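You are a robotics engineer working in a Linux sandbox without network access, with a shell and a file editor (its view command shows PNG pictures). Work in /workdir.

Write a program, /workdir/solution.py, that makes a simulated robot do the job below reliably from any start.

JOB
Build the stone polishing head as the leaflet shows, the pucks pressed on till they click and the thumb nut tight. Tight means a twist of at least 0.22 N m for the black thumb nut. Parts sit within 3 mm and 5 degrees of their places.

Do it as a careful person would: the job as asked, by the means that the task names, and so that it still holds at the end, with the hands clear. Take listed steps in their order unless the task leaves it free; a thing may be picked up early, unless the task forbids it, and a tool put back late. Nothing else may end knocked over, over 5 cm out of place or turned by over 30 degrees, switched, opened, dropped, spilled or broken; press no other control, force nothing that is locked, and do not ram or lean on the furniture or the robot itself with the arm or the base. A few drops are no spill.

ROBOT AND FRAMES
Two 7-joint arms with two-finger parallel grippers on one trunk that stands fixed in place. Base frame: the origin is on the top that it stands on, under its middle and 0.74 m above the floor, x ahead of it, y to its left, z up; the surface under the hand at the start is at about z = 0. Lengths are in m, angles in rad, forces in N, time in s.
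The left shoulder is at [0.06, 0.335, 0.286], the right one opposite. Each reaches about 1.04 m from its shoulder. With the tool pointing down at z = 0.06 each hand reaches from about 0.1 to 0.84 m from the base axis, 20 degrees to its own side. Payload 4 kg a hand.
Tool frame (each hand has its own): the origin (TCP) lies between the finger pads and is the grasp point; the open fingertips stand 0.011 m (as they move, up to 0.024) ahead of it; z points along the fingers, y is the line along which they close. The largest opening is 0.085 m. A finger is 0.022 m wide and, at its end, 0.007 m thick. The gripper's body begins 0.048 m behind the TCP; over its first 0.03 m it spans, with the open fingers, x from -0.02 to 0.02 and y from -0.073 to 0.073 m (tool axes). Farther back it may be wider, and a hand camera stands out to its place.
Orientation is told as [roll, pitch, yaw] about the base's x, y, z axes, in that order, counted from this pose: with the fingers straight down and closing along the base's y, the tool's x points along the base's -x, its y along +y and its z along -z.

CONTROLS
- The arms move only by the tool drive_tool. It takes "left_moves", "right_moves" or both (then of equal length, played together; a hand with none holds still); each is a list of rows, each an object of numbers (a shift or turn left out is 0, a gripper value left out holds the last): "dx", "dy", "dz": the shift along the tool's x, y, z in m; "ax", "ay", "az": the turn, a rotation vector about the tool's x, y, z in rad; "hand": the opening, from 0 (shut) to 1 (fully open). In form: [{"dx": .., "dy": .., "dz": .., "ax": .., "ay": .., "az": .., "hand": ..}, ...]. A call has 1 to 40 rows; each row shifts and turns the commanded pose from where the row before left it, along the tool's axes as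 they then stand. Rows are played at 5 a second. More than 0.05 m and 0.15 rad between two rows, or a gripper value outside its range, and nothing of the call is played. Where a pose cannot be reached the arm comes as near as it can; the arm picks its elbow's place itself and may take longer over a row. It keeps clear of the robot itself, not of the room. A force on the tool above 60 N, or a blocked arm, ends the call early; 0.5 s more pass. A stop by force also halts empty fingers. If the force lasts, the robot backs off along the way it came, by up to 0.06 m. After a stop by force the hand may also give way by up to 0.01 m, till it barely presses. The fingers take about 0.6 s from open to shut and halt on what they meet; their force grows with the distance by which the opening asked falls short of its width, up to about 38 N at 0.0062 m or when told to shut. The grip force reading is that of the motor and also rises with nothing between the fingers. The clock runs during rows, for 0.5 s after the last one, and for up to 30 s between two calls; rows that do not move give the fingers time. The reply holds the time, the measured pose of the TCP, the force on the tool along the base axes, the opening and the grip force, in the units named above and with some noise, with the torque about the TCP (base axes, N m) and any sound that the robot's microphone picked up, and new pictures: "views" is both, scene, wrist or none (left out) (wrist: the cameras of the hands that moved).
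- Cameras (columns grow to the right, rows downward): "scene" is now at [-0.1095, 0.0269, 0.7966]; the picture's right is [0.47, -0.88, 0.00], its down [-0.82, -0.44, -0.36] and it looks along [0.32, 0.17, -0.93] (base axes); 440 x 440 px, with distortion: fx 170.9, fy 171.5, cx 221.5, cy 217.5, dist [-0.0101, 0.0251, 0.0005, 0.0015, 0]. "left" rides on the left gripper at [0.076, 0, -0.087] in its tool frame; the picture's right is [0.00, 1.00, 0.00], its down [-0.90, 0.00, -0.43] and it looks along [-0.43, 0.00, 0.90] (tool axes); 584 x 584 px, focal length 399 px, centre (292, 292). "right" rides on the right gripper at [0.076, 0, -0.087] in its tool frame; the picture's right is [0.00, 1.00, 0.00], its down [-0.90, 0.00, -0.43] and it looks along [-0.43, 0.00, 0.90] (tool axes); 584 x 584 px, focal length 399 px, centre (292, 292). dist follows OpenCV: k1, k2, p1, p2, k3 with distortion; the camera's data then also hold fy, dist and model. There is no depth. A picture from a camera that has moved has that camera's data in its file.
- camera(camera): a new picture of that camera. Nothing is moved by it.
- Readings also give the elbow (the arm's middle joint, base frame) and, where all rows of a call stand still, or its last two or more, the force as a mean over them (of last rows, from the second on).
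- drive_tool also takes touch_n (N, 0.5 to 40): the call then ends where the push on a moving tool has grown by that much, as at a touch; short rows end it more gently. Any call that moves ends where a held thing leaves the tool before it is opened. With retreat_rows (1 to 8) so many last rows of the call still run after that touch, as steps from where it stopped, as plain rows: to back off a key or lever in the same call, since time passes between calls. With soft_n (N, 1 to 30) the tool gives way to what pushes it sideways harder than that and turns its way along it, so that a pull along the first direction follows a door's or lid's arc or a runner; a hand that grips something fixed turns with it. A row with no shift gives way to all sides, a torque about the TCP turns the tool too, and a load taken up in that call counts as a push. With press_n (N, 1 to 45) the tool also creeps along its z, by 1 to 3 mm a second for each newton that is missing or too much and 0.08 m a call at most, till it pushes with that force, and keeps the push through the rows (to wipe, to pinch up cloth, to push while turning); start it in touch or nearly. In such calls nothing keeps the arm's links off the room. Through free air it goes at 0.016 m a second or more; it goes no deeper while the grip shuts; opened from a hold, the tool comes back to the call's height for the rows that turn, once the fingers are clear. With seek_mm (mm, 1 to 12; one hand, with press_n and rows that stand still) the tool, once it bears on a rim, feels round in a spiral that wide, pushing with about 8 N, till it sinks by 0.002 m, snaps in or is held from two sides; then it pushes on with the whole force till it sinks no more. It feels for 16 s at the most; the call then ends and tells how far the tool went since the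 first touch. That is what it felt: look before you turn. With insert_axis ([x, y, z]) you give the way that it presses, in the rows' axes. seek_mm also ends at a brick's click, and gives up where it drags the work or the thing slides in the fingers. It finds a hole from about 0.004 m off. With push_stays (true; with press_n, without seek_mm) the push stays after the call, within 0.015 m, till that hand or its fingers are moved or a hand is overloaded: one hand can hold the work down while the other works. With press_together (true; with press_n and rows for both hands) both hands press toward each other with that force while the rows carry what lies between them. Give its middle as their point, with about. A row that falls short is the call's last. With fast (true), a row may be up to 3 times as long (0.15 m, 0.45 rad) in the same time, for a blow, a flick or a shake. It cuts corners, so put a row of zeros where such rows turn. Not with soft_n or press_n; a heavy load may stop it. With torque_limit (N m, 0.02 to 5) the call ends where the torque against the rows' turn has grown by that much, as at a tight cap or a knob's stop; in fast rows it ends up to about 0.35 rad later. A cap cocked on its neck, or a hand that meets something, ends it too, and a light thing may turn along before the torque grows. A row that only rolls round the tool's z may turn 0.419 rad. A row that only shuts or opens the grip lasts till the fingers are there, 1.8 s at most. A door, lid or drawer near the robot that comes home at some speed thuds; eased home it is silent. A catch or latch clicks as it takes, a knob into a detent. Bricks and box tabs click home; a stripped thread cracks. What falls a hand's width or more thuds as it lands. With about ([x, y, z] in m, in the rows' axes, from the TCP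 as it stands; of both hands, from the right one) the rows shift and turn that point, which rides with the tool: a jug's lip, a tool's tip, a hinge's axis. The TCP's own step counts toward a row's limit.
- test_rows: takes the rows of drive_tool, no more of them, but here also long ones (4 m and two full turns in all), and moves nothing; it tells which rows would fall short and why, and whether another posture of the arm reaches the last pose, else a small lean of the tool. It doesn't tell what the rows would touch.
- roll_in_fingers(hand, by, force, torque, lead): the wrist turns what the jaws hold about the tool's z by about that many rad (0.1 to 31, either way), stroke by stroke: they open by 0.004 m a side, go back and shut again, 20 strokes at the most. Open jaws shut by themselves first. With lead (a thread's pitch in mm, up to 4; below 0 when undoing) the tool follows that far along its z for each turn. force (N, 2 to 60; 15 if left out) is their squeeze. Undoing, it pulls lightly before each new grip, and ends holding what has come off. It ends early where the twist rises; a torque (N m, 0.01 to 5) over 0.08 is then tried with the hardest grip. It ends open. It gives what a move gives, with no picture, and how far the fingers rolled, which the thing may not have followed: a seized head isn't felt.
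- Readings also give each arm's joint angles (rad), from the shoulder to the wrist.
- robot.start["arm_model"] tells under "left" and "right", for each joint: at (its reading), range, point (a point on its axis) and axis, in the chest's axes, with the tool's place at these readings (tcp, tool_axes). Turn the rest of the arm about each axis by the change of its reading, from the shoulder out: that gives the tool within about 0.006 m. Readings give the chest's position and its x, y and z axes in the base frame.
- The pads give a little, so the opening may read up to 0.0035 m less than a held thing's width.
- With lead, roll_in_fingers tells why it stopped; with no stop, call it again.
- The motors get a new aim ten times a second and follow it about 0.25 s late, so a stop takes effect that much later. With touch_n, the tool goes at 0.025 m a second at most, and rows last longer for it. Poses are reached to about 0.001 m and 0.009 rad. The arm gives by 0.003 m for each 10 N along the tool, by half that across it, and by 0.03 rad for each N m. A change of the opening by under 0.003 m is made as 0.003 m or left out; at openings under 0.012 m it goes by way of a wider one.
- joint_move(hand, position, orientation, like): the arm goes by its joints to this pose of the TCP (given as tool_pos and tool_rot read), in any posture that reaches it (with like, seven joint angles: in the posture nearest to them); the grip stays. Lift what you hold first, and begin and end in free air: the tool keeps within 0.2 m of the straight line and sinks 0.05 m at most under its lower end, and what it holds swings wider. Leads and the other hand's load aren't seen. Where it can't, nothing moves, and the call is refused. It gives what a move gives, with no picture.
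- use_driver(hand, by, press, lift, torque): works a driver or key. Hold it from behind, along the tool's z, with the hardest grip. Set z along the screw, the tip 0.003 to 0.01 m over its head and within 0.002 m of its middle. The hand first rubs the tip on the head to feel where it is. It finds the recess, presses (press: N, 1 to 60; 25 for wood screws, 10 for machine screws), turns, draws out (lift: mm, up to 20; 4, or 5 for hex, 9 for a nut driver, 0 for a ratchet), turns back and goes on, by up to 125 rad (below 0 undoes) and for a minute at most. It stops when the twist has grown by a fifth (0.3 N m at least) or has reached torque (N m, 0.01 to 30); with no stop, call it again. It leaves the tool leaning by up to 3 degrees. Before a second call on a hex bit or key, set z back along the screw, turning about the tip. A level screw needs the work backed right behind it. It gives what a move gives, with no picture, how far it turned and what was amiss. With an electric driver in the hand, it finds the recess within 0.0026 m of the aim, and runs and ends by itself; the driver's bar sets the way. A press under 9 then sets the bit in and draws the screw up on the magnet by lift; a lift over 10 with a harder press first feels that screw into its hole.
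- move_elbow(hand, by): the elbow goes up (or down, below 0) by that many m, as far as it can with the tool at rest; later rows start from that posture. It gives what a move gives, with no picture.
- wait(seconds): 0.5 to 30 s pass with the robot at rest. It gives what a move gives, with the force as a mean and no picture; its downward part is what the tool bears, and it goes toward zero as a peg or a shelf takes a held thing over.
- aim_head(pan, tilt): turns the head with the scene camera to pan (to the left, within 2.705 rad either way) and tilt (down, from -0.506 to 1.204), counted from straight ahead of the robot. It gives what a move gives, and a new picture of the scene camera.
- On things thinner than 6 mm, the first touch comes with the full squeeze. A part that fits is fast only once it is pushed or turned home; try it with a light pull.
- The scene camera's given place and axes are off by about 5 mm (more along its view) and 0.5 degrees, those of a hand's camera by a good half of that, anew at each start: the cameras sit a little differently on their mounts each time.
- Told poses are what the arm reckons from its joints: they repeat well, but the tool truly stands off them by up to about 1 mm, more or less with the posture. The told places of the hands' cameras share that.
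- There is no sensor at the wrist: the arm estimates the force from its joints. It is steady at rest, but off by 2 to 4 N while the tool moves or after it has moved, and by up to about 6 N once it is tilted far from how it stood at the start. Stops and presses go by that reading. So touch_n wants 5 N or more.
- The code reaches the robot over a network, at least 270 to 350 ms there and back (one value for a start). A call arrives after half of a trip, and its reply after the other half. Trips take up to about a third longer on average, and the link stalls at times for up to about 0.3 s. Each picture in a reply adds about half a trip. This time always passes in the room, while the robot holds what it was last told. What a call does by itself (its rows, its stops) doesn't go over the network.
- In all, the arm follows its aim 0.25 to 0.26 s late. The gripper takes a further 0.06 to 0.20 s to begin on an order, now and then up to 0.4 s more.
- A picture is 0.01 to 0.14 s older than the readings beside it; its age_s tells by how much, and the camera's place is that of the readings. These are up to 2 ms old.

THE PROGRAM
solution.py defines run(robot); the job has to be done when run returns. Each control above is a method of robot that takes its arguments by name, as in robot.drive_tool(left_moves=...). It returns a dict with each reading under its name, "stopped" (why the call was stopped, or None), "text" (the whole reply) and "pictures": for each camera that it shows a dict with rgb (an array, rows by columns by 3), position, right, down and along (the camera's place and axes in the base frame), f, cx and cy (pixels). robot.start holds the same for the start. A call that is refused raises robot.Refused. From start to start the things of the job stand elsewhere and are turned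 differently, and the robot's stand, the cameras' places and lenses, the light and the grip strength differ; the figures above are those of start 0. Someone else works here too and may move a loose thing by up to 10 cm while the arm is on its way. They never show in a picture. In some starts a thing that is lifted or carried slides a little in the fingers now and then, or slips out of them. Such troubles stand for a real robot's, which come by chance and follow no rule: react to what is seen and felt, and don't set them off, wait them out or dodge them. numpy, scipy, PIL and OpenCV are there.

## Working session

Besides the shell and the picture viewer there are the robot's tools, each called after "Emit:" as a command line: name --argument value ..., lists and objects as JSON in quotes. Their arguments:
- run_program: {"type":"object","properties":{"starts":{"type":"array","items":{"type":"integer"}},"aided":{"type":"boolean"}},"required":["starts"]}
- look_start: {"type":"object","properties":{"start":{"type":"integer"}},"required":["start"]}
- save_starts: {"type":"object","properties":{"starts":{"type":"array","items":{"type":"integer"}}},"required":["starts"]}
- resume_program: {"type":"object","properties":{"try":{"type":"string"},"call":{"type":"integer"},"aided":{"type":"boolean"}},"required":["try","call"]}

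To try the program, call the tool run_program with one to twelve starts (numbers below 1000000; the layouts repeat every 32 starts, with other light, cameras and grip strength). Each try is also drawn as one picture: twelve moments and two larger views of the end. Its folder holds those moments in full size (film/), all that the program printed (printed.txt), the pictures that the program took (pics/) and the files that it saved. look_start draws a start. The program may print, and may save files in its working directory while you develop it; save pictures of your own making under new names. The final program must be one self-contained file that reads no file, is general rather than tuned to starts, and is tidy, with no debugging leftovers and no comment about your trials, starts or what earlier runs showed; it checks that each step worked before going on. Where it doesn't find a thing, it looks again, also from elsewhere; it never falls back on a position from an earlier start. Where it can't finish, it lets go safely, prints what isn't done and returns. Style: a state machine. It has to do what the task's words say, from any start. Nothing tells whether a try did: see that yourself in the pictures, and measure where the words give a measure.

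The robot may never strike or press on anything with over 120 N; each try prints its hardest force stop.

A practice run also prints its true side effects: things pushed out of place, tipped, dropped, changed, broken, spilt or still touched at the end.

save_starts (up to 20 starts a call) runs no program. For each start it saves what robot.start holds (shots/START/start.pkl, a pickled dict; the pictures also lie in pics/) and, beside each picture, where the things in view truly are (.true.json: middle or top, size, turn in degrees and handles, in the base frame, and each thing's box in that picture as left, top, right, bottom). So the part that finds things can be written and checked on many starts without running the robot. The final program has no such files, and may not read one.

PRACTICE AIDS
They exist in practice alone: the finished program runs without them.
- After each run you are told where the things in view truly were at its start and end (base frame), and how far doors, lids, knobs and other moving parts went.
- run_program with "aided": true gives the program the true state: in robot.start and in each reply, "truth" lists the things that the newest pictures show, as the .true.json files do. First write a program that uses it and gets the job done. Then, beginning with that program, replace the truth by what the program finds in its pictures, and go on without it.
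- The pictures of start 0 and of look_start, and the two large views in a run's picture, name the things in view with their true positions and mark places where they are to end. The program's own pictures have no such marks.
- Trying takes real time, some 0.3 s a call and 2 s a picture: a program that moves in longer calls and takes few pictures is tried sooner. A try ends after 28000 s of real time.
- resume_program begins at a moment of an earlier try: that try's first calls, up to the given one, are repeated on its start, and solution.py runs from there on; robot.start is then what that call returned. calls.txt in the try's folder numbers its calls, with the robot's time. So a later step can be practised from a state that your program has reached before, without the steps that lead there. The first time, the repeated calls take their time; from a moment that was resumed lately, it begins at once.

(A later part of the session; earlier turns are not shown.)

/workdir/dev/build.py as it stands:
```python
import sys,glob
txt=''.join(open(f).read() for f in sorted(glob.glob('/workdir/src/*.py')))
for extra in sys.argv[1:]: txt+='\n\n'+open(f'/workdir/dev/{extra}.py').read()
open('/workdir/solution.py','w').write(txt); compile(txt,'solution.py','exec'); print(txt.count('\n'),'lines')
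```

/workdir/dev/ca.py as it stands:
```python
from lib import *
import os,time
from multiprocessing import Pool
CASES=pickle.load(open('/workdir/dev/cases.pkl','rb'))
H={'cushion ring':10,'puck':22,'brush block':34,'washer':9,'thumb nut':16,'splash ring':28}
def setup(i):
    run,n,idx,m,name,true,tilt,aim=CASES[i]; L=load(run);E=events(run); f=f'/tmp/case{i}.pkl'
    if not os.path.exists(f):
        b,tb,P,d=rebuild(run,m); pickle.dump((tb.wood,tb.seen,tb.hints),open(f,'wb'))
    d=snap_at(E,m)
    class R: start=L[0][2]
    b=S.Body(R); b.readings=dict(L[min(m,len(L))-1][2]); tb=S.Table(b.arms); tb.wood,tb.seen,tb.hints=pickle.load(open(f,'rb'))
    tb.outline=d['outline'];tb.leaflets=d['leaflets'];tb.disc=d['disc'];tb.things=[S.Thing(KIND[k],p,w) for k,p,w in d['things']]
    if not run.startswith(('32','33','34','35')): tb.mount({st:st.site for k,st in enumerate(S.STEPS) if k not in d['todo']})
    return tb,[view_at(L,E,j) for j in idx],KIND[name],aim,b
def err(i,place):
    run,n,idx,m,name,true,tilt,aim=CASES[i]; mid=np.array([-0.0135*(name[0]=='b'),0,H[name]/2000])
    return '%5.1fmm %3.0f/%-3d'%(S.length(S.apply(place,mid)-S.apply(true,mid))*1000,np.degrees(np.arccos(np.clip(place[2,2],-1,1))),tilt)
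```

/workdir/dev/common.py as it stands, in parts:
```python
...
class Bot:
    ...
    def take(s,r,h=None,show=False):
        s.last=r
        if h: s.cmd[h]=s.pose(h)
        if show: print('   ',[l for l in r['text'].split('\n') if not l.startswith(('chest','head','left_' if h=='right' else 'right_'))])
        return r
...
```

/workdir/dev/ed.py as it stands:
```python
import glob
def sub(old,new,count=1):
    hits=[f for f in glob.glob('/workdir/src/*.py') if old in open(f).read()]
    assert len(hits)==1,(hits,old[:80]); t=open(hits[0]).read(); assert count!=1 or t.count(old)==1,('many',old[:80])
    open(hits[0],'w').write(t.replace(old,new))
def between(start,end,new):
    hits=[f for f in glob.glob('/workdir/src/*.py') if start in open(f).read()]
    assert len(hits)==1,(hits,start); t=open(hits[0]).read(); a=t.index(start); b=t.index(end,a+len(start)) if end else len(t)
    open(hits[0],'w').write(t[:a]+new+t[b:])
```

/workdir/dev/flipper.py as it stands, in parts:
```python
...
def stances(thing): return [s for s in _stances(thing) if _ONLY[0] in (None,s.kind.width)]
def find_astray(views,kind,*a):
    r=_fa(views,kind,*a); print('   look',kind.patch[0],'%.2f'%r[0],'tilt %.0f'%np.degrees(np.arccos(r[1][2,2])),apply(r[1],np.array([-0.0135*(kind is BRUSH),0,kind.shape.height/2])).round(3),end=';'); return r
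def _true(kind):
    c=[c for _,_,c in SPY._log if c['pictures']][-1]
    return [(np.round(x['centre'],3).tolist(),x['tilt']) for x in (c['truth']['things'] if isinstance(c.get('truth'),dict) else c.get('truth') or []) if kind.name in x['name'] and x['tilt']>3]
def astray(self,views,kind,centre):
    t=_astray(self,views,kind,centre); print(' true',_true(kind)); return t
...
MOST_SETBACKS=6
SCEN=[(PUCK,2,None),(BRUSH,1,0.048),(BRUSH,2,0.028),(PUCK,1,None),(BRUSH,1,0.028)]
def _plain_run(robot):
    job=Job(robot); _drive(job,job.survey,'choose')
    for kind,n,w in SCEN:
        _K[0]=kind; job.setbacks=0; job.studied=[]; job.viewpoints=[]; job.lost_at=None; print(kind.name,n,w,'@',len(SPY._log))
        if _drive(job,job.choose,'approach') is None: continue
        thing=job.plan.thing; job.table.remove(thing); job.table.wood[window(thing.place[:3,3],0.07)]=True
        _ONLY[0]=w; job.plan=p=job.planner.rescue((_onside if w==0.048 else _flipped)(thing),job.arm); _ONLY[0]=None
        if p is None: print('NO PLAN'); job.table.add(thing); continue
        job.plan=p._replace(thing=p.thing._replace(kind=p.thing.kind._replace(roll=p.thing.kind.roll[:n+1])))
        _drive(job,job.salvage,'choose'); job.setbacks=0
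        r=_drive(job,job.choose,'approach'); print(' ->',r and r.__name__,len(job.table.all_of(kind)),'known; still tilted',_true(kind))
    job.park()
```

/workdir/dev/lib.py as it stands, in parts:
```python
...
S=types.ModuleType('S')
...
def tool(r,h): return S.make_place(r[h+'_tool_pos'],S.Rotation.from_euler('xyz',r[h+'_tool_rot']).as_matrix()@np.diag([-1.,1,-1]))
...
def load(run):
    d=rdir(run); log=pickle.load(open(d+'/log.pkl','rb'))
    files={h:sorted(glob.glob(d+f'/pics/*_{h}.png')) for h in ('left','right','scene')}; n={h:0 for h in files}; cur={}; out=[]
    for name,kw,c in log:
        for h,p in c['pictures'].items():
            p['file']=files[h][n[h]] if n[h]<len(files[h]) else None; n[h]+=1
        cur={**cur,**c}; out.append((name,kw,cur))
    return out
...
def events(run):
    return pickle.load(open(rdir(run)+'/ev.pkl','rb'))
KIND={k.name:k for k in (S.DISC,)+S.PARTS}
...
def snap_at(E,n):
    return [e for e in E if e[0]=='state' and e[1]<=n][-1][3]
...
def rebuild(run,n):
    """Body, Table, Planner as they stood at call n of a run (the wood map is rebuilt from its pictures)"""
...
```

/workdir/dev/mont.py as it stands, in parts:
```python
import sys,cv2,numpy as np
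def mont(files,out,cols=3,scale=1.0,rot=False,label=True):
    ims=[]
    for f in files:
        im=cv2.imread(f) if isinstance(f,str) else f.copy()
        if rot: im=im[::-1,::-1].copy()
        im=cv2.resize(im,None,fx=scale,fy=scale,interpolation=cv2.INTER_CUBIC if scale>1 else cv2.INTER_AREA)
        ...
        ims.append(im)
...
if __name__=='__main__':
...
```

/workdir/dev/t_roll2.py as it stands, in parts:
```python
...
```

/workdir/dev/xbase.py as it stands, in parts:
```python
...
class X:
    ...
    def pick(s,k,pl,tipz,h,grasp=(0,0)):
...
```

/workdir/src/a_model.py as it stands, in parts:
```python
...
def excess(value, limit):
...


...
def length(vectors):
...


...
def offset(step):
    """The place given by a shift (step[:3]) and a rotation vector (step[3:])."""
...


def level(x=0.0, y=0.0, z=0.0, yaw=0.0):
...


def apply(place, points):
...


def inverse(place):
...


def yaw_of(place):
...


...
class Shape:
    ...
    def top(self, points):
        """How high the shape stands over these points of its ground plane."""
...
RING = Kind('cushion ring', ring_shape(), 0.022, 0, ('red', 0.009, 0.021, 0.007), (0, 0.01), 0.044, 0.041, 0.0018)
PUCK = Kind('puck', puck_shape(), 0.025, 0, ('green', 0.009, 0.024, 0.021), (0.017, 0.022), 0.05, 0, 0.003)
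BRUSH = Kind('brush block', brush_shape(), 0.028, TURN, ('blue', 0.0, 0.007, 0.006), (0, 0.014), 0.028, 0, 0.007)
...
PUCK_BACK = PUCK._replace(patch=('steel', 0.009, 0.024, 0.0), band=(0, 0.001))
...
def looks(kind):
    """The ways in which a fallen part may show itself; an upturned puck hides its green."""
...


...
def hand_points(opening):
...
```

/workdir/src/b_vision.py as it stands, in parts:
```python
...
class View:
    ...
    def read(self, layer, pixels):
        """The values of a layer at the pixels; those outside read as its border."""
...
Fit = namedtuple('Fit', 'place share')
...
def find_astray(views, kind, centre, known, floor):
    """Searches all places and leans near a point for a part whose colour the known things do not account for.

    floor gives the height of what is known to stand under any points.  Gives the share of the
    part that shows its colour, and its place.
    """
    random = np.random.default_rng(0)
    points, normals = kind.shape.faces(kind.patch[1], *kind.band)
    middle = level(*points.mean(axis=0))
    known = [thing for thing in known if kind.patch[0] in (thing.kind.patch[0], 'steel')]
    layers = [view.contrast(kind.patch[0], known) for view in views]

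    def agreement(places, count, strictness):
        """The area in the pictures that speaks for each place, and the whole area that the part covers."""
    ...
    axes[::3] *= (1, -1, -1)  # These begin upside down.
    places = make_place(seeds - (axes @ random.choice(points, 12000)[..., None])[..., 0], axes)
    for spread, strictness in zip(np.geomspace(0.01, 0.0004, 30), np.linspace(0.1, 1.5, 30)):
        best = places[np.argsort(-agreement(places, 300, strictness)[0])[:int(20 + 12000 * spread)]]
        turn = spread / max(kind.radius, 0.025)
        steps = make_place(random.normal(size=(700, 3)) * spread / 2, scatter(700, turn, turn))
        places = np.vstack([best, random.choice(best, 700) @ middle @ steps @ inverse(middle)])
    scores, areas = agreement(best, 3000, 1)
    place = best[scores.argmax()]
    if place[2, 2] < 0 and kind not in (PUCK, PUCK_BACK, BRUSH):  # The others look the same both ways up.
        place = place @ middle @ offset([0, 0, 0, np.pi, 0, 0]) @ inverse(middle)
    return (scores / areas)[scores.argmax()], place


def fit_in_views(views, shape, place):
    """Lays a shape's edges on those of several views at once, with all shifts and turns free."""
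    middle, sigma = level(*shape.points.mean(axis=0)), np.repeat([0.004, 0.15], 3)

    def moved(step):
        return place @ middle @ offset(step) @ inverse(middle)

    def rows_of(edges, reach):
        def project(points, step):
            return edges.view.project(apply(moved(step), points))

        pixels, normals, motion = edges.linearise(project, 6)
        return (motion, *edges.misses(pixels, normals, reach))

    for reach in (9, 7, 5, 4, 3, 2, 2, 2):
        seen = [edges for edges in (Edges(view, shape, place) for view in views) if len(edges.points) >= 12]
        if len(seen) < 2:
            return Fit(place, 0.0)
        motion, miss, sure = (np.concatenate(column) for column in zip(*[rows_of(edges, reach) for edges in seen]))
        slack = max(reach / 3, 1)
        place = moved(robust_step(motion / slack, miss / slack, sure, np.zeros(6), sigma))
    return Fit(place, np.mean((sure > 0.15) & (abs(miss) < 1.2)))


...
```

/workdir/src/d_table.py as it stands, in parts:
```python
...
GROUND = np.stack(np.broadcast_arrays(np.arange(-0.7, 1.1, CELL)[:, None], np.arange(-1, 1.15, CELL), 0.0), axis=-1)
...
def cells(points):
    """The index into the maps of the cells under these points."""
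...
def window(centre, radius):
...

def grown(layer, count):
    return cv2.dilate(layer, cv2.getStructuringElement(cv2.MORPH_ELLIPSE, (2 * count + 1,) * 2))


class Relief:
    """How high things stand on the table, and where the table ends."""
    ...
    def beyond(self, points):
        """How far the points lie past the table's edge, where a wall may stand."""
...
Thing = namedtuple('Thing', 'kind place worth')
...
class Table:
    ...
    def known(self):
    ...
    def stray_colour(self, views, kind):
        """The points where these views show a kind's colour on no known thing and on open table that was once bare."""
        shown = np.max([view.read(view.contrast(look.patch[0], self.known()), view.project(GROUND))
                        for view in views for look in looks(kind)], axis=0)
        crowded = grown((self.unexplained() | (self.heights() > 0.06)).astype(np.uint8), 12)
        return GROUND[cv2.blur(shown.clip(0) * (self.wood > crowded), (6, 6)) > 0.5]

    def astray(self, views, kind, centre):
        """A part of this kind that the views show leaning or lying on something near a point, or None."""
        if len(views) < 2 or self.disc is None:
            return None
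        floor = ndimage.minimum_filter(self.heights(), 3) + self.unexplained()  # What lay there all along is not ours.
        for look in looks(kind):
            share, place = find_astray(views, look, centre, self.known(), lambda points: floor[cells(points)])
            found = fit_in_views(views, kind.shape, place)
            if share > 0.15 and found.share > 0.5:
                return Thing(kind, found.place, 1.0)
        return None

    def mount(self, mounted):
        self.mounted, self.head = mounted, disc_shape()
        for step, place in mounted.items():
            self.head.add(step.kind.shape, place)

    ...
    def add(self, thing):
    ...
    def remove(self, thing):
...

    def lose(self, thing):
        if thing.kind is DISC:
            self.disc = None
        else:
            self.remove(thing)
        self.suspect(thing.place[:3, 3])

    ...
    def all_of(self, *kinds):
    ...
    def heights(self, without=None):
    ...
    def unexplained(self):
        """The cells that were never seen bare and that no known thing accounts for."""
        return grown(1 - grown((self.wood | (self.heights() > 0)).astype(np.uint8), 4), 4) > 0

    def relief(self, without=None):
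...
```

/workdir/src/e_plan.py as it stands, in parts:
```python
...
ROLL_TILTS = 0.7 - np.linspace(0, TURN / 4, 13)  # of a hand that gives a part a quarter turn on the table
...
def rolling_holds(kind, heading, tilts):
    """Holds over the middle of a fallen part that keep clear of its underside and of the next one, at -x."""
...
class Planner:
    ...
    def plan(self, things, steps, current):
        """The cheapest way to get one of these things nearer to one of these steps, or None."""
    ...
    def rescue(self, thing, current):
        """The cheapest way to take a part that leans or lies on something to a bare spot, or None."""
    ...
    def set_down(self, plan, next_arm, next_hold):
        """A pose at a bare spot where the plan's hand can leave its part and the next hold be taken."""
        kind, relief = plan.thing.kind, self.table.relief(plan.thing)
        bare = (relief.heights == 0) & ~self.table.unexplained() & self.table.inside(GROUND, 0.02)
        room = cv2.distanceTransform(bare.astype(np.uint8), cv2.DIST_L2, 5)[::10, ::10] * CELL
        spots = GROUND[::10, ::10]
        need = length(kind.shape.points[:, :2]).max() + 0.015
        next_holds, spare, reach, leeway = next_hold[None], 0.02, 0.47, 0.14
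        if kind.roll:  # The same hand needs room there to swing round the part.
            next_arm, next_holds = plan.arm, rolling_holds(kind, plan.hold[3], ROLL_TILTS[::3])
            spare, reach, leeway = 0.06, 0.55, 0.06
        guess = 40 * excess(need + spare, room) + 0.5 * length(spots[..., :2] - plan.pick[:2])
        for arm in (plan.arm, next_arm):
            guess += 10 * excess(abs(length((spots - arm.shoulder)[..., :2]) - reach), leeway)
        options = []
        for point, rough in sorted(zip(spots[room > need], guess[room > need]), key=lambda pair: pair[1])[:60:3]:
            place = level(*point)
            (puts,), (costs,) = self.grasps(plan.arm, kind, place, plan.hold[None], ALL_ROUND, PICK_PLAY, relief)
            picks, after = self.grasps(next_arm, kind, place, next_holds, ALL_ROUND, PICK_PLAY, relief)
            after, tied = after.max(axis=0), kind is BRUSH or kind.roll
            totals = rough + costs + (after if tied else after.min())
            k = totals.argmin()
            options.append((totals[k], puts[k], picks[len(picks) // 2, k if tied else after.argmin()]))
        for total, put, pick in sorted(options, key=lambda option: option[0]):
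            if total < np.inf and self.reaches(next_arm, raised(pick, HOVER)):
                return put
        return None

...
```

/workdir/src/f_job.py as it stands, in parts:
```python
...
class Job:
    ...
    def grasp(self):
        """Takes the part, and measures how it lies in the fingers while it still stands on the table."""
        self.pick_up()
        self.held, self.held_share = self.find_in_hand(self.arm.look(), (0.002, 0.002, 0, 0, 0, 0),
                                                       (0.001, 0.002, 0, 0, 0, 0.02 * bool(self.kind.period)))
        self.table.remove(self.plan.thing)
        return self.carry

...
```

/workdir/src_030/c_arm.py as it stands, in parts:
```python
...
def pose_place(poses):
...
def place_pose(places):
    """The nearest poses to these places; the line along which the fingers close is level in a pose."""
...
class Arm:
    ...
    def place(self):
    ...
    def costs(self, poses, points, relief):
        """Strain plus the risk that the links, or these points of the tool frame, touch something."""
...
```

```bash
cd /workdir/dev; python3 t_roll2.py 34:4 | sed -n '/turn_up 1[01][0-9]/,/turn_up 1[4-9]/p' | head -40; python3 - <<'EOF'
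from lib import *
E=events('34:4'); d=snap_at(E,120); print(d['outline'], [ (l[:2,3],S.yaw_of(l)) for l in d['leaflets']])
L=load('34:4')
for i in range(110,135):
    n,kw,r=L[i]; print(i,n,len(kw.get('left_moves',[])),S.place_pose(tool(r,'left')).round(3),np.round(r['left_elbow'],3),np.round(r['left_joint angles'],2),np.round(r['left_ft_force']),(r['stopped'] or '')[:70])
EOF
```

```text
[[-0.0076 -1.     -0.978 ]
 [ 1.     -0.0076 -0.8011]
 [-1.      0.0076 -0.0649]
 [ 0.0076  1.     -0.7566]] [(array([0.5315, 0.2045]), np.float64(0.20193951023931953)), (array([ 0.5145, -0.5675]), np.float64(-0.04625))]
110 drive_tool 2 [0.229 0.103 0.077 0.27  0.1  ] [0.161 0.195 0.671] [ 0.96  0.41  0.17  2.31 -0.32  0.5  -0.79] [-2. -1.  2.] 
111 drive_tool 11 [0.23  0.103 0.039 0.271 0.1  ] [0.195 0.168 0.65 ] [ 0.9   0.52  0.09  2.34 -0.39  0.36 -0.72] [-1. -1.  1.] 
112 drive_tool 2 [0.229 0.102 0.037 0.271 0.103] [0.199 0.169 0.649] [ 0.88  0.53  0.08  2.35 -0.4   0.34 -0.7 ] [-1. -0.  1.] 
113 drive_tool 1 [0.229 0.102 0.038 0.264 0.103] [0.2   0.169 0.649] [ 0.88  0.53  0.07  2.35 -0.4   0.34 -0.7 ] [-1. -0.  1.] 
114 drive_tool 3 [0.23  0.102 0.058 0.262 0.101] [0.18  0.182 0.661] [ 0.92  0.47  0.12  2.33 -0.36  0.42 -0.73] [-1. -1.  1.] 
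115 drive_tool 4 [0.229 0.102 0.162 0.263 0.098] [0.106 0.264 0.699] [ 1.03  0.19  0.23  2.2  -0.18  0.81 -0.94] [-0. -0.  2.] 
116 drive_tool 10 [0.286 0.225 0.162 0.004 0.101] [0.115 0.293 0.701] [ 0.68  0.15  0.34  2.26 -0.12  0.84 -0.27] [ 0. -1.  1.] 
117 drive_tool 10 [ 0.404  0.348  0.162 -0.26   0.098] [0.204 0.291 0.679] [ 0.3   0.36  0.44  1.98 -0.14  0.93  0.46] [-1. -1.  1.] 
118 drive_tool 10 [ 0.549  0.625  0.161 -0.526  0.104] [0.345 0.429 0.58 ] [-0.32  0.79  0.37  1.18 -0.18  1.26  1.18] [-0. -1.  1.] 
119 drive_tool 3 [ 0.548  0.626  0.103 -0.526  0.099] [0.36  0.438 0.561] [-0.33  0.85  0.35  1.26 -0.19  1.12  1.18] [-1. -2.  0.] 
120 drive_tool 16 [ 0.549  0.626  0.037 -0.526  0.099] [0.383 0.445 0.53 ] [-0.33  0.95  0.34  1.3  -0.23  0.99  1.2 ] [-2.  0.  2.] stopped in row 16 (left hand): the force on the tool changed by as muc
121 drive_tool 1 [ 0.549  0.626  0.037 -0.526  0.101] [0.383 0.445 0.53 ] [-0.32  0.95  0.34  1.3  -0.23  0.99  1.2 ] [-2.  0.  2.] 
122 drive_tool 14 [ 0.547  0.619  0.04  -0.551 -0.764] [0.188 0.66  0.513] [-1.18  1.   -0.43  1.64 -0.75  0.62  2.15] [2. 1. 2.] stopped in row 13 (left hand): the arm was blocked (hand on something 
123 move_elbow 0 [ 0.548  0.616  0.041 -0.556 -0.763] [0.241 0.619 0.532] [-1.    0.95 -0.12  1.66 -1.06  0.78  2.35] [-0.  0. -0.] 
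124 drive_tool 1 [ 0.547  0.615  0.04  -0.555 -0.766] [0.24  0.62  0.531] [-1.    0.95 -0.13  1.66 -1.06  0.78  2.36] [-1.  1. -0.] 
125 drive_tool 7 [ 0.547  0.615  0.049 -0.55  -0.764] [0.238 0.616 0.538] [-1.    0.93 -0.13  1.67 -1.05  0.78  2.34] [-0. -0.  1.] stopped in row 3 (left hand): the arm was blocked; the commanded pose 
126 drive_tool 1 [ 0.547  0.616  0.05  -0.552 -0.764] [0.237 0.616 0.539] [-1.    0.93 -0.13  1.67 -1.05  0.78  2.34] [-1. -0.  0.] 
127 drive_tool 7 [ 0.547  0.616  0.128 -0.552 -0.764] [0.22  0.577 0.587] [-0.98  0.78 -0.09  1.65 -0.96  0.89  2.17] [-1.  0. -2.] 
128 drive_tool 13 [ 0.547  0.623  0.148  0.87  -0.386] [0.35  0.288 0.588] [ 0.17  0.76  1.04  1.76 -0.89  0.7   0.35] [-2. -1.  0.] 
129 move_elbow 0 [ 0.547  0.623  0.147  0.871 -0.386] [0.294 0.368 0.633] [-0.13  0.59  0.5   1.75 -0.28  0.51 -0.14] [-1. -0. -0.] 
130 drive_tool 13 [ 0.547  0.63   0.168  2.294 -0.   ] [0.37  0.388 0.564] [-0.16  0.84  0.81  1.24 -0.59  1.31 -1.34] [ 0. -1.  1.] 
131 move_elbow 0 [ 0.547  0.63   0.168  2.292 -0.   ] [0.329 0.437 0.591] [-0.36  0.75  0.38  1.24 -0.28  1.21 -1.55] [-1. -0.  1.] 
132 drive_tool 1 [ 0.547  0.63   0.167  2.292 -0.   ] [0.329 0.437 0.591] [-0.36  0.75  0.38  1.24 -0.28  1.21 -1.55] [-1.  0.  1.] 
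133 drive_tool 1 [ 0.547  0.63   0.167  2.292 -0.   ] [0.329 0.437 0.591] [-0.36  0.75  0.38  1.24 -0.28  1.21 -1.55] [-1.  0.  1.] 
134 drive_tool 10 [ 0.495  0.384  0.142  1.173 -0.002] [0.258 0.347 0.657] [-0.06  0.49  0.1   1.79 -0.06  0.86 -0.99] [-1. -0.  1.] 
```

View /workdir/runs/034_start4/film.png

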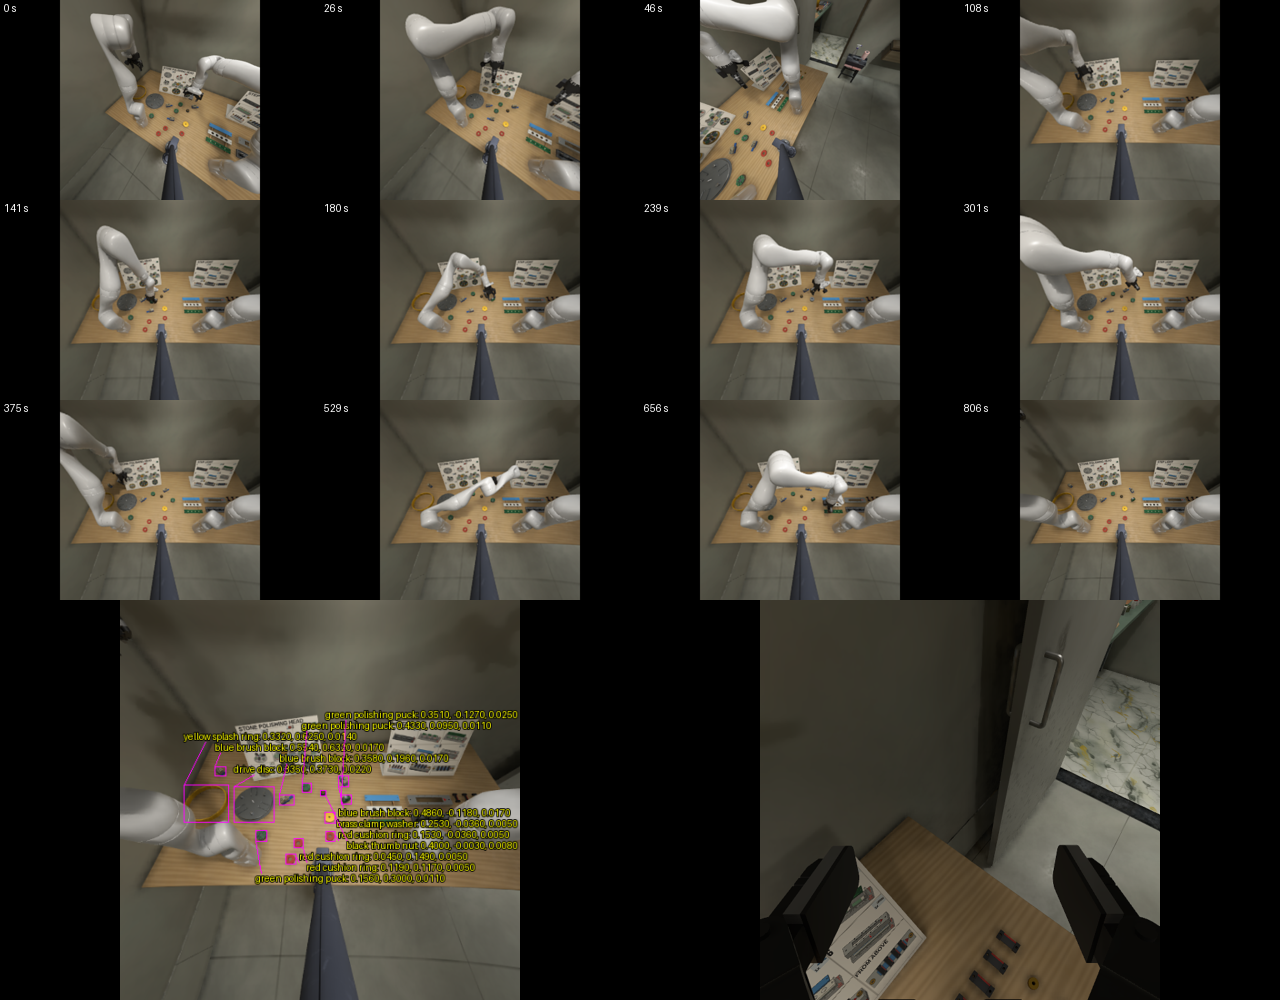

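```bash
cd /workdir/dev; cat > e1.py <<'EOF'
from ed import *
sub('''    floor gives the height of what is known to stand under any points.  Gives the share of the
    part that shows its colour, and its place.
''','''    floor gives the height of what is known to stand under any points.  Gives the fit of the part's edges there.
''')
between('''    place = best[scores.argmax()]
    if place[2, 2] < 0 and kind not in''','''def fit_in_views(''','''    place = best[scores.argmax()]
    if (scores / areas)[scores.argmax()] < 0.15:
        return Fit(place, 0.0)
    ways = sorted([place, place @ middle @ offset([0, 0, 0, np.pi, 0, 0]) @ inverse(middle)], key=lambda way: -way[2, 2])
    ways = ways if kind in (PUCK, PUCK_BACK, BRUSH) else ways[:1]  # The others look the same both ways up.
    return max((fit_in_views(views, kind.shape, way) for way in ways), key=lambda found: found.share)


''')
between('''        floor = ndimage.minimum_filter(self.heights(), 3) + self.unexplained()''','''    def mount(self, mounted):''','''        for margin, look in itertools.product((12, 0), looks(kind)):  # What lay there all along is not ours.
            floor = ndimage.minimum_filter(self.heights(), 3) + grown(self.unexplained(), margin)
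            found = find_astray(views, look, centre, self.known(), lambda points: floor[cells(points)])
            if found.share > 0.5:
                return Thing(kind, found.place, 1.0)
        return None

''')
sub('''def grown(layer, count):
    return cv2.dilate(layer, cv2.getStructuringElement(cv2.MORPH_ELLIPSE, (2 * count + 1,) * 2))
''','''def grown(layer, count):
    if layer.dtype == bool:
        return grown(layer.astype(np.uint8), count) > 0
    return cv2.dilate(layer, cv2.getStructuringElement(cv2.MORPH_ELLIPSE, (2 * count + 1,) * 2))
''')
sub('''        crowded = grown((self.unexplained() | (self.heights() > 0.06)).astype(np.uint8), 12)
        return GROUND[cv2.blur(shown.clip(0) * (self.wood > crowded), (6, 6)) > 0.5]''','''        crowded = grown(self.unexplained() | (self.heights() > 0.06), 12)
        return GROUND[cv2.blur(shown.clip(0) * (self.wood & ~crowded), (6, 6)) > 0.5]''')
sub('''        return grown(1 - grown((self.wood | (self.heights() > 0)).astype(np.uint8), 4), 4) > 0''',
    '''        return grown(~grown(self.wood | (self.heights() > 0), 4), 4)''')
sub('''    def lose(self, thing):''','''    def take(self, thing):
        """Removes a part that a hand has taken; the table under it is bare."""
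        self.wood |= self.heights() > self.heights(thing)
        self.remove(thing)

    def lose(self, thing):''')
sub('''        self.table.remove(self.plan.thing)
        return self.carry''','''        self.table.take(self.plan.thing)
        return self.carry''')
EOF
python3 e1.py; python3 mkcases.py | tail -12; cat > t_ca1.py <<'EOF'
from ca import *
_fa=S.find_astray; _fv=S.fit_in_views; LOG=[]
def fv(*a):
    r=_fv(*a); LOG.append('%.2f'%r.share); return r
def fa(views,kind,*a):
    LOG.append(kind.patch[0]); return _fa(views,kind,*a)
S.find_astray=fa; S.fit_in_views=fv
def one(i):
    tb,views,kind,aim,b=setup(i); LOG.clear(); t=tb.astray(views,kind,aim)
    return f'{i:2d} {CASES[i][0]:6s}{kind.name[:6]:7s} {err(i,t.place) if t else "none /%d"%CASES[i][6]:18s} {" ".join(LOG)}'
if __name__=='__main__':
    ids=[int(a) for a in sys.argv[1:]] or [i for i in range(len(CASES)) if i not in (32,33,34,39,41,42)]
    with Pool(2) as p: print('\n'.join(p.map(one,ids,1)))
EOF
time python3 t_ca1.py
```

```text
47 33:4 581 4 washer [ 0.396 -0.023  0.022] 90 off 0.02
48 34:10 66 4 puck [0.55  0.001 0.   ] 180 off 0.02
49 34:10 127 4 brush b [ 0.078  0.799 -0.003] 92 off 0.02
50 34:10 159 4 brush b [ 0.128  0.803 -0.003] 92 off 0.01
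51 34:10 229 4 brush b [0.101 0.826 0.   ] 180 off 0.02
52 34:10 298 4 puck [0.551 0.    0.014] 90 off 0.02
53 34:10 359 4 brush b [0.088 0.824 0.02 ] 92 off 0.04
54 34:4 63 4 puck [ 0.36  -0.118  0.   ] 180 off 0.04
55 34:4 160 4 brush b [ 0.499 -0.075  0.   ] 180 off 0.02
56 34:4 231 4 puck [ 0.351 -0.127  0.014] 90 off 0.02
57 34:4 244 4 puck [ 0.351 -0.127  0.014] 90 off 0.21
58 34:4 273 4 brush b [ 0.496 -0.087  0.02 ] 92 off 0.01
 0 17:15 cushio    0.9mm   1/0      red 0.85
 1 17:15 cushio    1.0mm  12/12     red 0.85
 2 17:15 puck      1.2mm  26/30     green 0.62 0.30
 3 17:15 puck      1.1mm  31/31     green 0.76 0.40
 4 17:15 thumb     1.2mm  16/14     dark 0.83
 5 17:15 splash    0.8mm  15/15     brass 0.65
 6 17:20 cushio    0.3mm  36/37     red 0.92
 7 17:20 cushio    1.0mm  10/11     red 0.86
 8 17:20 cushio    0.2mm   9/10     red 0.87
 9 17:20 puck      0.5mm  29/29     green 0.80 0.39
10 17:20 puck      1.1mm   1/0      green 0.69 0.34
11 17:20 brush     2.1mm  18/13     blue 0.79 0.54
12 17:20 thumb     0.3mm  37/36     dark 0.73
13 17:29 cushio    1.5mm  29/29     red 0.89
14 17:29 puck      0.8mm   9/9      green 0.70 0.33
15 17:29 brush     2.7mm 176/180    blue 0.72 0.89
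16 17:29 brush    71.9mm 176/22     blue 0.55 0.92
17 17:8  puck      1.0mm   1/0      green 0.74 0.35
18 17:8  brush     0.9mm   5/4      blue 0.74 0.53
19 17:8  washer    0.6mm  26/25     brass 0.80
20 17:8  washer    1.2mm  35/34     brass 0.84
21 20:51 cushio  none /42           red red
22 20:51 cushio  none /90           red red
23 20:75 cushio  none /0            red red
24 20:92 splash    0.9mm   0/0      brass brass 0.73
25 32:10 brush     1.2mm  93/92     blue 0.60 0.87
26 32:17 brush     0.9mm  93/92     blue 0.37 0.88
27 33:10 brush     1.5mm 179/180    blue 0.65 0.90
28 33:10 puck      1.2mm  90/90     green 0.84 0.45
29 33:4  puck      2.3mm 178/180    green steel 0.69 0.73
30 33:4  puck      3.9mm 179/180    green 0.22 0.08 steel 0.00 0.83
31 33:4  puck    none /180          green 0.19 0.07 steel 0.00 0.00 green 0.25 0.14 steel 0.00 0.00
35 33:4  puck    none /180          green steel 0.00 0.00 green 0.26 0.24 steel 0.22 0.22
36 33:4  brush     1.9mm  93/92     blue 0.87 0.46
37 33:4  puck      2.3mm 178/180    green steel 0.45 0.65
38 33:4  puck    none /180          green steel 0.24 0.38 green 0.23 0.20 steel 0.26 0.28
40 33:4  puck    none /180          green steel green 0.20 0.18 steel 0.18 0.21
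43 33:4  puck    none /180          green steel green 0.31 0.25 steel 0.26 0.28
44 33:4  thumb     1.0mm  91/90     dark 0.48 dark 0.76
45 33:4  brush   124.9mm  94/92     blue 0.27 0.62
46 33:4  brush   none /92           blue blue 0.35 0.34
47 33:4  washer    1.5mm  90/90     brass brass 0.89
48 34:10 puck      2.2mm 177/180    green steel 0.66 0.70
49 34:10 brush     1.4mm  92/92     blue 0.55 0.86
50 34:10 brush     1.1mm  90/92     blue 0.37 0.87
51 34:10 brush     1.7mm 177/180    blue 0.64 0.78
52 34:10 puck      1.1mm  90/90     green 0.85 0.42
53 34:10 brush   none /92           blue blue
54 34:4  puck      2.3mm 178/180    green steel 0.69 0.75
55 34:4  brush    29.3mm  10/180    blue blue 0.59 0.38
56 34:4  puck      1.8mm  90/90     green 0.79 0.36
57 34:4  puck    none /90           green steel 0.01 0.10 green 0.21 0.16 steel 0.02 0.12
58 34:4  brush   none /92           blue blue 0.35 0.37
real	5m40.784s
user	9m27.920s
sys	1m13.597s
```

```bash
cd /workdir/dev; cat > e1.py <<'EOF'
from ed import *
between('''    ways = sorted([place, place @ middle''','''def fit_in_views(''','''    flipped = place @ middle @ offset([0, 0, 0, np.pi, 0, 0]) @ inverse(middle)
    if kind is BRUSH:  # Its blue hardly tells on which side the bristles are.
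        return max((fit_in_views(views, kind.shape, way) for way in (place, flipped)), key=lambda found: found.share)
    reversible = kind not in (PUCK, PUCK_BACK)
    return fit_in_views(views, kind.shape, flipped if reversible and place[2, 2] < 0 else place)


''')
between('''        for margin, look in itertools.product((12, 0), looks(kind)):''','''    def mount(self, mounted):''','''        fits = []
        for margin, look in itertools.product((12, 0), looks(kind)):  # What lay there all along is not ours.
            floor = ndimage.minimum_filter(self.heights(), 3) + grown(self.unexplained(), margin)
            fits.append(find_astray(views, look, centre, self.known(), lambda points: floor[cells(points)]))
        best = max(fits, key=lambda found: found.share)
        return Thing(kind, best.place, 1.0) if best.share > 0.5 else None

''')
sub('''        guess = 40 * excess(need + spare, room) + 0.5 * length(spots[..., :2] - plan.pick[:2])
''','''        guess = 40 * excess(need + spare, room) + 0.5 * length(spots[..., :2] - plan.pick[:2])
        guess += 20 * bool(kind.roll) * excess(relief.beyond(spots), -0.25)
''')
sub('''            totals = rough + costs + (after if tied else after.min())
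''','''            after[after > (4.5 if kind.roll else np.inf)] = np.inf
            totals = rough + costs + (after if tied else after.min())
''')
EOF
python3 e1.py; python3 - <<'EOF'
t=open('ca.py').read()
t=t.replace("    return tb,[view_at","""    for k,p,w in [e[3] for e in E if e[0]=='state' and e[2]=='choose'][0]['things']:
        if w>S.SURE: part=S.window(p[:3,3],0.12); tb.wood[part]|=KIND[k].shape.top(S.apply(S.inverse(p),S.GROUND[part])[...,:2])>0
    return tb,[view_at""")
open('ca.py','w').write(t)
EOF
time python3 t_ca1.py 2 9 11 18 21 22 24 29 37 44 45 46 47 48 53 54 55 56 58
```

```text
 2 17:15 puck      1.2mm  26/30     green 0.62 steel green 0.62 steel
 9 17:20 puck      0.5mm  29/29     green 0.80 steel 0.26 green 0.81 steel 0.26
11 17:20 brush     2.1mm  18/13     blue 0.79 0.52 blue 0.79 0.52
18 17:8  brush     0.9mm   5/4      blue 0.74 0.53 blue 0.74 0.54
21 20:51 cushio  none /42           red red
22 20:51 cushio  none /90           red red
24 20:92 splash    0.9mm   0/0      brass brass 0.73
29 33:4  puck      2.3mm 178/180    green steel 0.73 green 0.37 steel 0.73
37 33:4  puck      2.3mm 178/180    green steel 0.65 green 0.35 steel 0.66
44 33:4  thumb     0.9mm  91/90     dark 0.76 dark 0.76
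45 33:4  brush     2.2mm  93/92     blue 0.42 0.80 blue 0.41 0.45
46 33:4  brush   none /92           blue blue 0.29 0.32
47 33:4  washer    1.5mm  90/90     brass 0.88 brass 0.88
48 34:10 puck      2.2mm 177/180    green steel 0.70 green steel 0.70
53 34:10 brush   none /92           blue blue
54 34:4  puck      2.3mm 178/180    green steel 0.75 green 0.33 steel 0.74
55 34:4  brush     1.8mm 179/180    blue 0.83 0.58 blue 0.83 0.57
56 34:4  puck      1.7mm  90/90     green 0.78 steel 0.20 green 0.37 steel 0.23
58 34:4  brush     2.4mm  92/92     blue 0.80 0.44 blue 0.80 0.48
real	3m18.996s
user	5m28.684s
sys	0m43.374s
```

```bash
cd /workdir/dev; cat > t_roll1.py <<'EOF'
from lib import *
import time,sys
from multiprocessing import Pool
def one(a):
    run,n=a; out=''
    b,tb,P,d=rebuild(run,n)
    for t in list(tb.all_of(S.PUCK))[:2]+list(tb.all_of(S.BRUSH))[:2]:
        tb.take(t); h=t.kind.shape.height
        for name,ang in (('flip',np.pi),('side',np.pi/2)):
            side=0.014 if t.kind is S.BRUSH else 0.025
            f=t._replace(place=t.place@S.level(z=h/2 if name=='flip' else side)@S.offset([0,0,0,ang,0,0])@S.level(z=-h/2))
            t0=time.time(); p=P.rescue(f,b.arms[0]); txt='NO PLAN'
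            if p is not None:
                txt=f'{p.arm.name} c{p.cost:.1f} w{p.thing.kind.width} roll{len(p.thing.kind.roll)} play{p.play} tilt {p.pick[4]:.2f} put {p.put.round(2)}'
                foot=S.pose_place(p.put)@S.inverse(S.pose_place(p.hold)); rel=tb.relief()
                if p.thing.kind.roll:
                    poses=S.place_pose(foot@S.pose_place(S.rolling_holds(p.thing.kind,p.hold[3],S.ROLL_TILTS[::3])))
                    txt+=f' costs {p.arm.costs(poses,S.hand_points(0.06),rel).round(1)} wall {rel.beyond(foot[:3,3]):.2f}'
            out+=f'{run} {t.kind.name[:5]} {name} {txt} %.0fs\n'%(time.time()-t0)
        tb.add(t)
    return out
if __name__=='__main__':
    with Pool(2) as p: print(''.join(p.map(one,[('32:10',36),('32:4',35),('32:17',36),('34:4',35)],1)))
EOF
time python3 t_roll1.py
```

```text
32:10 puck flip left c1.7 w0.05 roll3 play0.012 tilt 0.10 put [ 0.5  -0.    0.03 -2.27  0.1 ] costs [0.2 0.1 0.2 0.3 1. ] wall -0.26 3s
32:10 puck side left c1.2 w0.05 roll2 play0.012 tilt 0.10 put [ 0.5  -0.03  0.04 -2.27  0.1 ] costs [0.2 0.1 0.2 0.3 0.9] wall -0.26 1s
32:10 puck flip right c2.0 w0.05 roll3 play0.012 tilt -0.00 put [ 0.45  0.1   0.03 -0.7  -0.  ] costs [0.1 0.1 0.2 0.3 0.9] wall -0.31 2s
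32:10 puck side right c1.5 w0.05 roll2 play0.012 tilt -0.00 put [ 0.5   0.05  0.04 -0.7  -0.  ] costs [0.3 0.1 0.1 0.3 1. ] wall -0.26 1s
32:10 brush flip left c1.9 w0.028 roll3 play0.012 tilt 0.20 put [ 0.48 -0.02  0.04  0.87  0.2 ] costs [0.2 0.1 0.2 0.3 1. ] wall -0.29 1s
32:10 brush side left c1.2 w0.048 roll2 play0.012 tilt 0.10 put [ 0.47 -0.03  0.03 -2.44  0.1 ] costs [0.2 0.1 0.2 0.4 0.9] wall -0.29 2s
32:10 brush flip left c1.7 w0.028 roll3 play0.012 tilt 0.10 put [ 0.48 -0.02  0.03  0.87  0.1 ] costs [0.2 0.1 0.2 0.3 1. ] wall -0.29 2s
32:10 brush side left c1.1 w0.048 roll2 play0.012 tilt -0.00 put [ 0.47 -0.03  0.03  0.87 -0.  ] costs [0.2 0.1 0.2 0.3 1. ] wall -0.29 1s
32:4 puck flip left c3.0 w0.05 roll3 play0.012 tilt 0.51 put [ 0.35 -0.13  0.03 -2.62  0.51] costs [0.2 0.1 0.2 0.4 1.1] wall -0.45 2s
32:4 puck side NO PLAN 0s
32:4 puck flip left c1.6 w0.05 roll3 play0.012 tilt -0.00 put [ 0.37 -0.13  0.03 -2.62 -0.  ] costs [0.2 0.1 0.2 0.3 1.2] wall -0.43 3s
32:4 puck side left c1.2 w0.05 roll2 play0.012 tilt -0.00 put [ 0.37 -0.13  0.04 -2.62 -0.  ] costs [0.2 0.1 0.2 0.3 1.1] wall -0.43 1s
32:4 brush flip left c1.6 w0.028 roll3 play0.012 tilt 0.00 put [ 0.47 -0.13  0.03  0.52 -0.  ] costs [0.3 0.1 0.1 0.2 0.8] wall -0.33 1s
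32:4 brush side left c1.2 w0.048 roll2 play0.012 tilt -0.00 put [ 0.48 -0.15  0.03  0.7  -0.  ] costs [0.1 0.1 0.2 0.2 0.5] wall -0.33 1s
32:4 brush flip left c1.7 w0.028 roll3 play0.012 tilt 0.10 put [ 0.37 -0.13  0.03 -2.62  0.1 ] costs [0.2 0.1 0.2 0.3 1.1] wall -0.43 1s
32:4 brush side left c1.2 w0.048 roll2 play0.012 tilt 0.10 put [ 0.38 -0.12  0.03 -2.44  0.1 ] costs [0.1 0.1 0.2 0.3 1.3] wall -0.43 2s
32:17 puck flip left c1.6 w0.05 roll3 play0.012 tilt -0.00 put [ 0.55 -0.03  0.03 -2.09 -0.  ] costs [0.1 0.1 0.1 0.2 0.8] wall -0.25 3s
32:17 puck side left c1.3 w0.05 roll2 play0.012 tilt 0.10 put [ 0.55 -0.02  0.04 -2.09  0.1 ] costs [0.1 0.1 0.1 0.2 0.8] wall -0.25 1s
32:17 puck flip left c1.6 w0.05 roll3 play0.012 tilt -0.00 put [ 0.55 -0.03  0.03 -2.09 -0.  ] costs [0.1 0.1 0.1 0.2 0.8] wall -0.25 3s
32:17 puck side left c1.3 w0.05 roll2 play0.012 tilt -0.00 put [ 0.55 -0.03  0.04 -2.09 -0.  ] costs [0.1 0.1 0.1 0.2 0.8] wall -0.25 1s
32:17 brush flip right c2.5 w0.028 roll3 play0.012 tilt -0.20 put [ 0.52  0.    0.04 -0.52 -0.2 ] costs [0.2 0.  0.1 0.4 1.5] wall -0.28 1s
32:17 brush side right c1.8 w0.048 roll2 play0.012 tilt 0.10 put [ 0.52  0.    0.03 -0.52  0.1 ] costs [0.2 0.  0.1 0.4 1.5] wall -0.28 2s
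32:17 brush flip left c1.7 w0.028 roll3 play0.012 tilt 0.10 put [ 0.55 -0.03  0.03 -2.09  0.1 ] costs [0.1 0.1 0.1 0.2 0.8] wall -0.25 1s
32:17 brush side left c1.3 w0.048 roll2 play0.012 tilt 0.10 put [ 0.55 -0.02  0.03 -2.09  0.1 ] costs [0.1 0.1 0.1 0.2 0.8] wall -0.25 1s
34:4 puck flip left c1.6 w0.05 roll3 play0.012 tilt -0.00 put [ 0.37 -0.13  0.03 -2.62 -0.  ] costs [0.2 0.1 0.2 0.3 1.2] wall -0.43 3s
34:4 puck side left c1.2 w0.05 roll2 play0.012 tilt -0.00 put [ 0.37 -0.13  0.04 -2.62 -0.  ] costs [0.2 0.1 0.2 0.3 1.1] wall -0.43 1s
34:4 puck flip left c3.2 w0.05 roll3 play0.012 tilt 0.51 put [ 0.35 -0.13  0.03 -2.62  0.51] costs [0.2 0.1 0.2 0.4 1.1] wall -0.45 2s
34:4 puck side NO PLAN 0s
34:4 brush flip left c1.7 w0.028 roll3 play0.012 tilt 0.10 put [ 0.38 -0.12  0.03  0.17  0.1 ] costs [0.2 0.  0.1 0.4 1.7] wall -0.43 1s
34:4 brush side left c1.2 w0.048 roll2 play0.012 tilt 0.10 put [ 0.37 -0.13  0.03  0.17  0.1 ] costs [0.9 0.  0.1 0.4 1.7] wall -0.43 1s
34:4 brush flip left c1.6 w0.028 roll3 play0.012 tilt 0.00 put [ 0.35 -0.13  0.03 -2.62 -0.  ] costs [0.2 0.1 0.2 0.3 1. ] wall -0.45 2s
34:4 brush side left c1.2 w0.048 roll2 play0.012 tilt 0.10 put [ 0.37 -0.13  0.03 -2.62  0.1 ] costs [0.2 0.1 0.2 0.3 1.1] wall -0.43 1s

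real	0m34.335s
user	1m4.057s
sys	0m1.304s
```

```bash
cd /workdir/dev; cat > e1.py <<'EOF'
from ed import *
sub('''            after[after > (4.5 if kind.roll else np.inf)] = np.inf
            totals = rough + costs + (after if tied else after.min())
''','''            totals = rough + costs + np.where(after < worst, after if tied else after.min(), np.inf)
''')
sub('''        next_holds, spare, reach, leeway = next_hold[None], 0.02, 0.47, 0.14
''','''        next_holds, spare, reach, leeway, worst = next_hold[None], 0.02, 0.47, 0.14, np.inf
''')
sub('''            spare, reach, leeway = 0.06, 0.55, 0.06
''','''            spare, reach, leeway, worst = 0.06, 0.55, 0.06, 4.5
''')
EOF
python3 e1.py; grep -n "def set_down(self, plan" -A32 ../src/e_plan.py
```

```text
154:    def set_down(self, plan, next_arm, next_hold):
155-        """A pose at a bare spot where the plan's hand can leave its part and the next hold be taken."""
156-        kind, relief = plan.thing.kind, self.table.relief(plan.thing)
157-        bare = (relief.heights == 0) & ~self.table.unexplained() & self.table.inside(GROUND, 0.02)
158-        room = cv2.distanceTransform(bare.astype(np.uint8), cv2.DIST_L2, 5)[::10, ::10] * CELL
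159-        spots = GROUND[::10, ::10]
160-        need = length(kind.shape.points[:, :2]).max() + 0.015
161-        next_holds, spare, reach, leeway, worst = next_hold[None], 0.02, 0.47, 0.14, np.inf
162-        if kind.roll:  # The same hand needs room there to swing round the part.
163-            next_arm, next_holds = plan.arm, rolling_holds(kind, plan.hold[3], ROLL_TILTS[::3])
164-            spare, reach, leeway, worst = 0.06, 0.55, 0.06, 4.5
165-        guess = 40 * excess(need + spare, room) + 0.5 * length(spots[..., :2] - plan.pick[:2])
166-        guess += 20 * bool(kind.roll) * excess(relief.beyond(spots), -0.25)
167-        for arm in (plan.arm, next_arm):
168-            guess += 10 * excess(abs(length((spots - arm.shoulder)[..., :2]) - reach), leeway)
169-        options = []
170-        for point, rough in sorted(zip(spots[room > need], guess[room > need]), key=lambda pair: pair[1])[:60:3]:
171-            place = level(*point)
172-            (puts,), (costs,) = self.grasps(plan.arm, kind, place, plan.hold[None], ALL_ROUND, PICK_PLAY, relief)
173-            picks, after = self.grasps(next_arm, kind, place, next_holds, ALL_ROUND, PICK_PLAY, relief)
174-            after, tied = after.max(axis=0), kind is BRUSH or kind.roll
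175-            totals = rough + costs + np.where(after < worst, after if tied else after.min(), np.inf)
176-            k = totals.argmin()
177-            options.append((totals[k], puts[k], picks[len(picks) // 2, k if tied else after.argmin()]))
178-        for total, put, pick in sorted(options, key=lambda option: option[0]):
179-            if total < np.inf and self.reaches(next_arm, raised(pick, HOVER)):
180-                return put
181-        return None
182-
183-    def route(self, arm, start, goal, floor, points, centre=(0.0, 0.0)):
184-        """Legs of poses that lead to the goal with the TCP no lower than the floor on the way, or None.
185-
186-        The way curves round the shoulder, and the points (tool frame) have to stay clear on it.
```

```bash
cd /workdir/dev; cat > e1.py <<'EOF'
from ed import *
sub('''            totals = rough + costs + np.where(after < worst, after if tied else after.min(), np.inf)
''','''            after[after > worst] = np.inf
            totals = rough + costs + (after if tied else after.min())
''')
EOF
python3 e1.py; python3 - <<'EOF'
t=open('flipper.py').read()
a=t.index('def find_astray'); b=t.index('def _true')
t=t[:a]+'''def find_astray(views,kind,*a):
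    r=_fa(views,kind,*a); print('   %s %.2f'%(kind.patch[0],r.share),'t%.0f'%np.degrees(np.arccos(r.place[2,2].clip(-1,1))),apply(r.place,np.array([-0.0135*(kind is BRUSH),0,kind.shape.height/2])).round(3),end=';'); return r
'''+t[b:]
t=t.replace("job.table.remove(thing); job.table.wood[window(thing.place[:3,3],0.07)]=True","job.table.take(thing)")
t=t.replace("SCEN=[(PUCK,2,None),(BRUSH,1,0.048),(BRUSH,2,0.028),(PUCK,1,None),(BRUSH,1,0.028)]","SCEN=[(BRUSH,1,0.048),(PUCK,1,None),(PUCK,2,None),(BRUSH,2,0.028),(RING,1,None)]")
open('flipper.py','w').write(t)
EOF
cd /workdir; python3 dev/build.py harness flipper
```

```text
2180 lines
```

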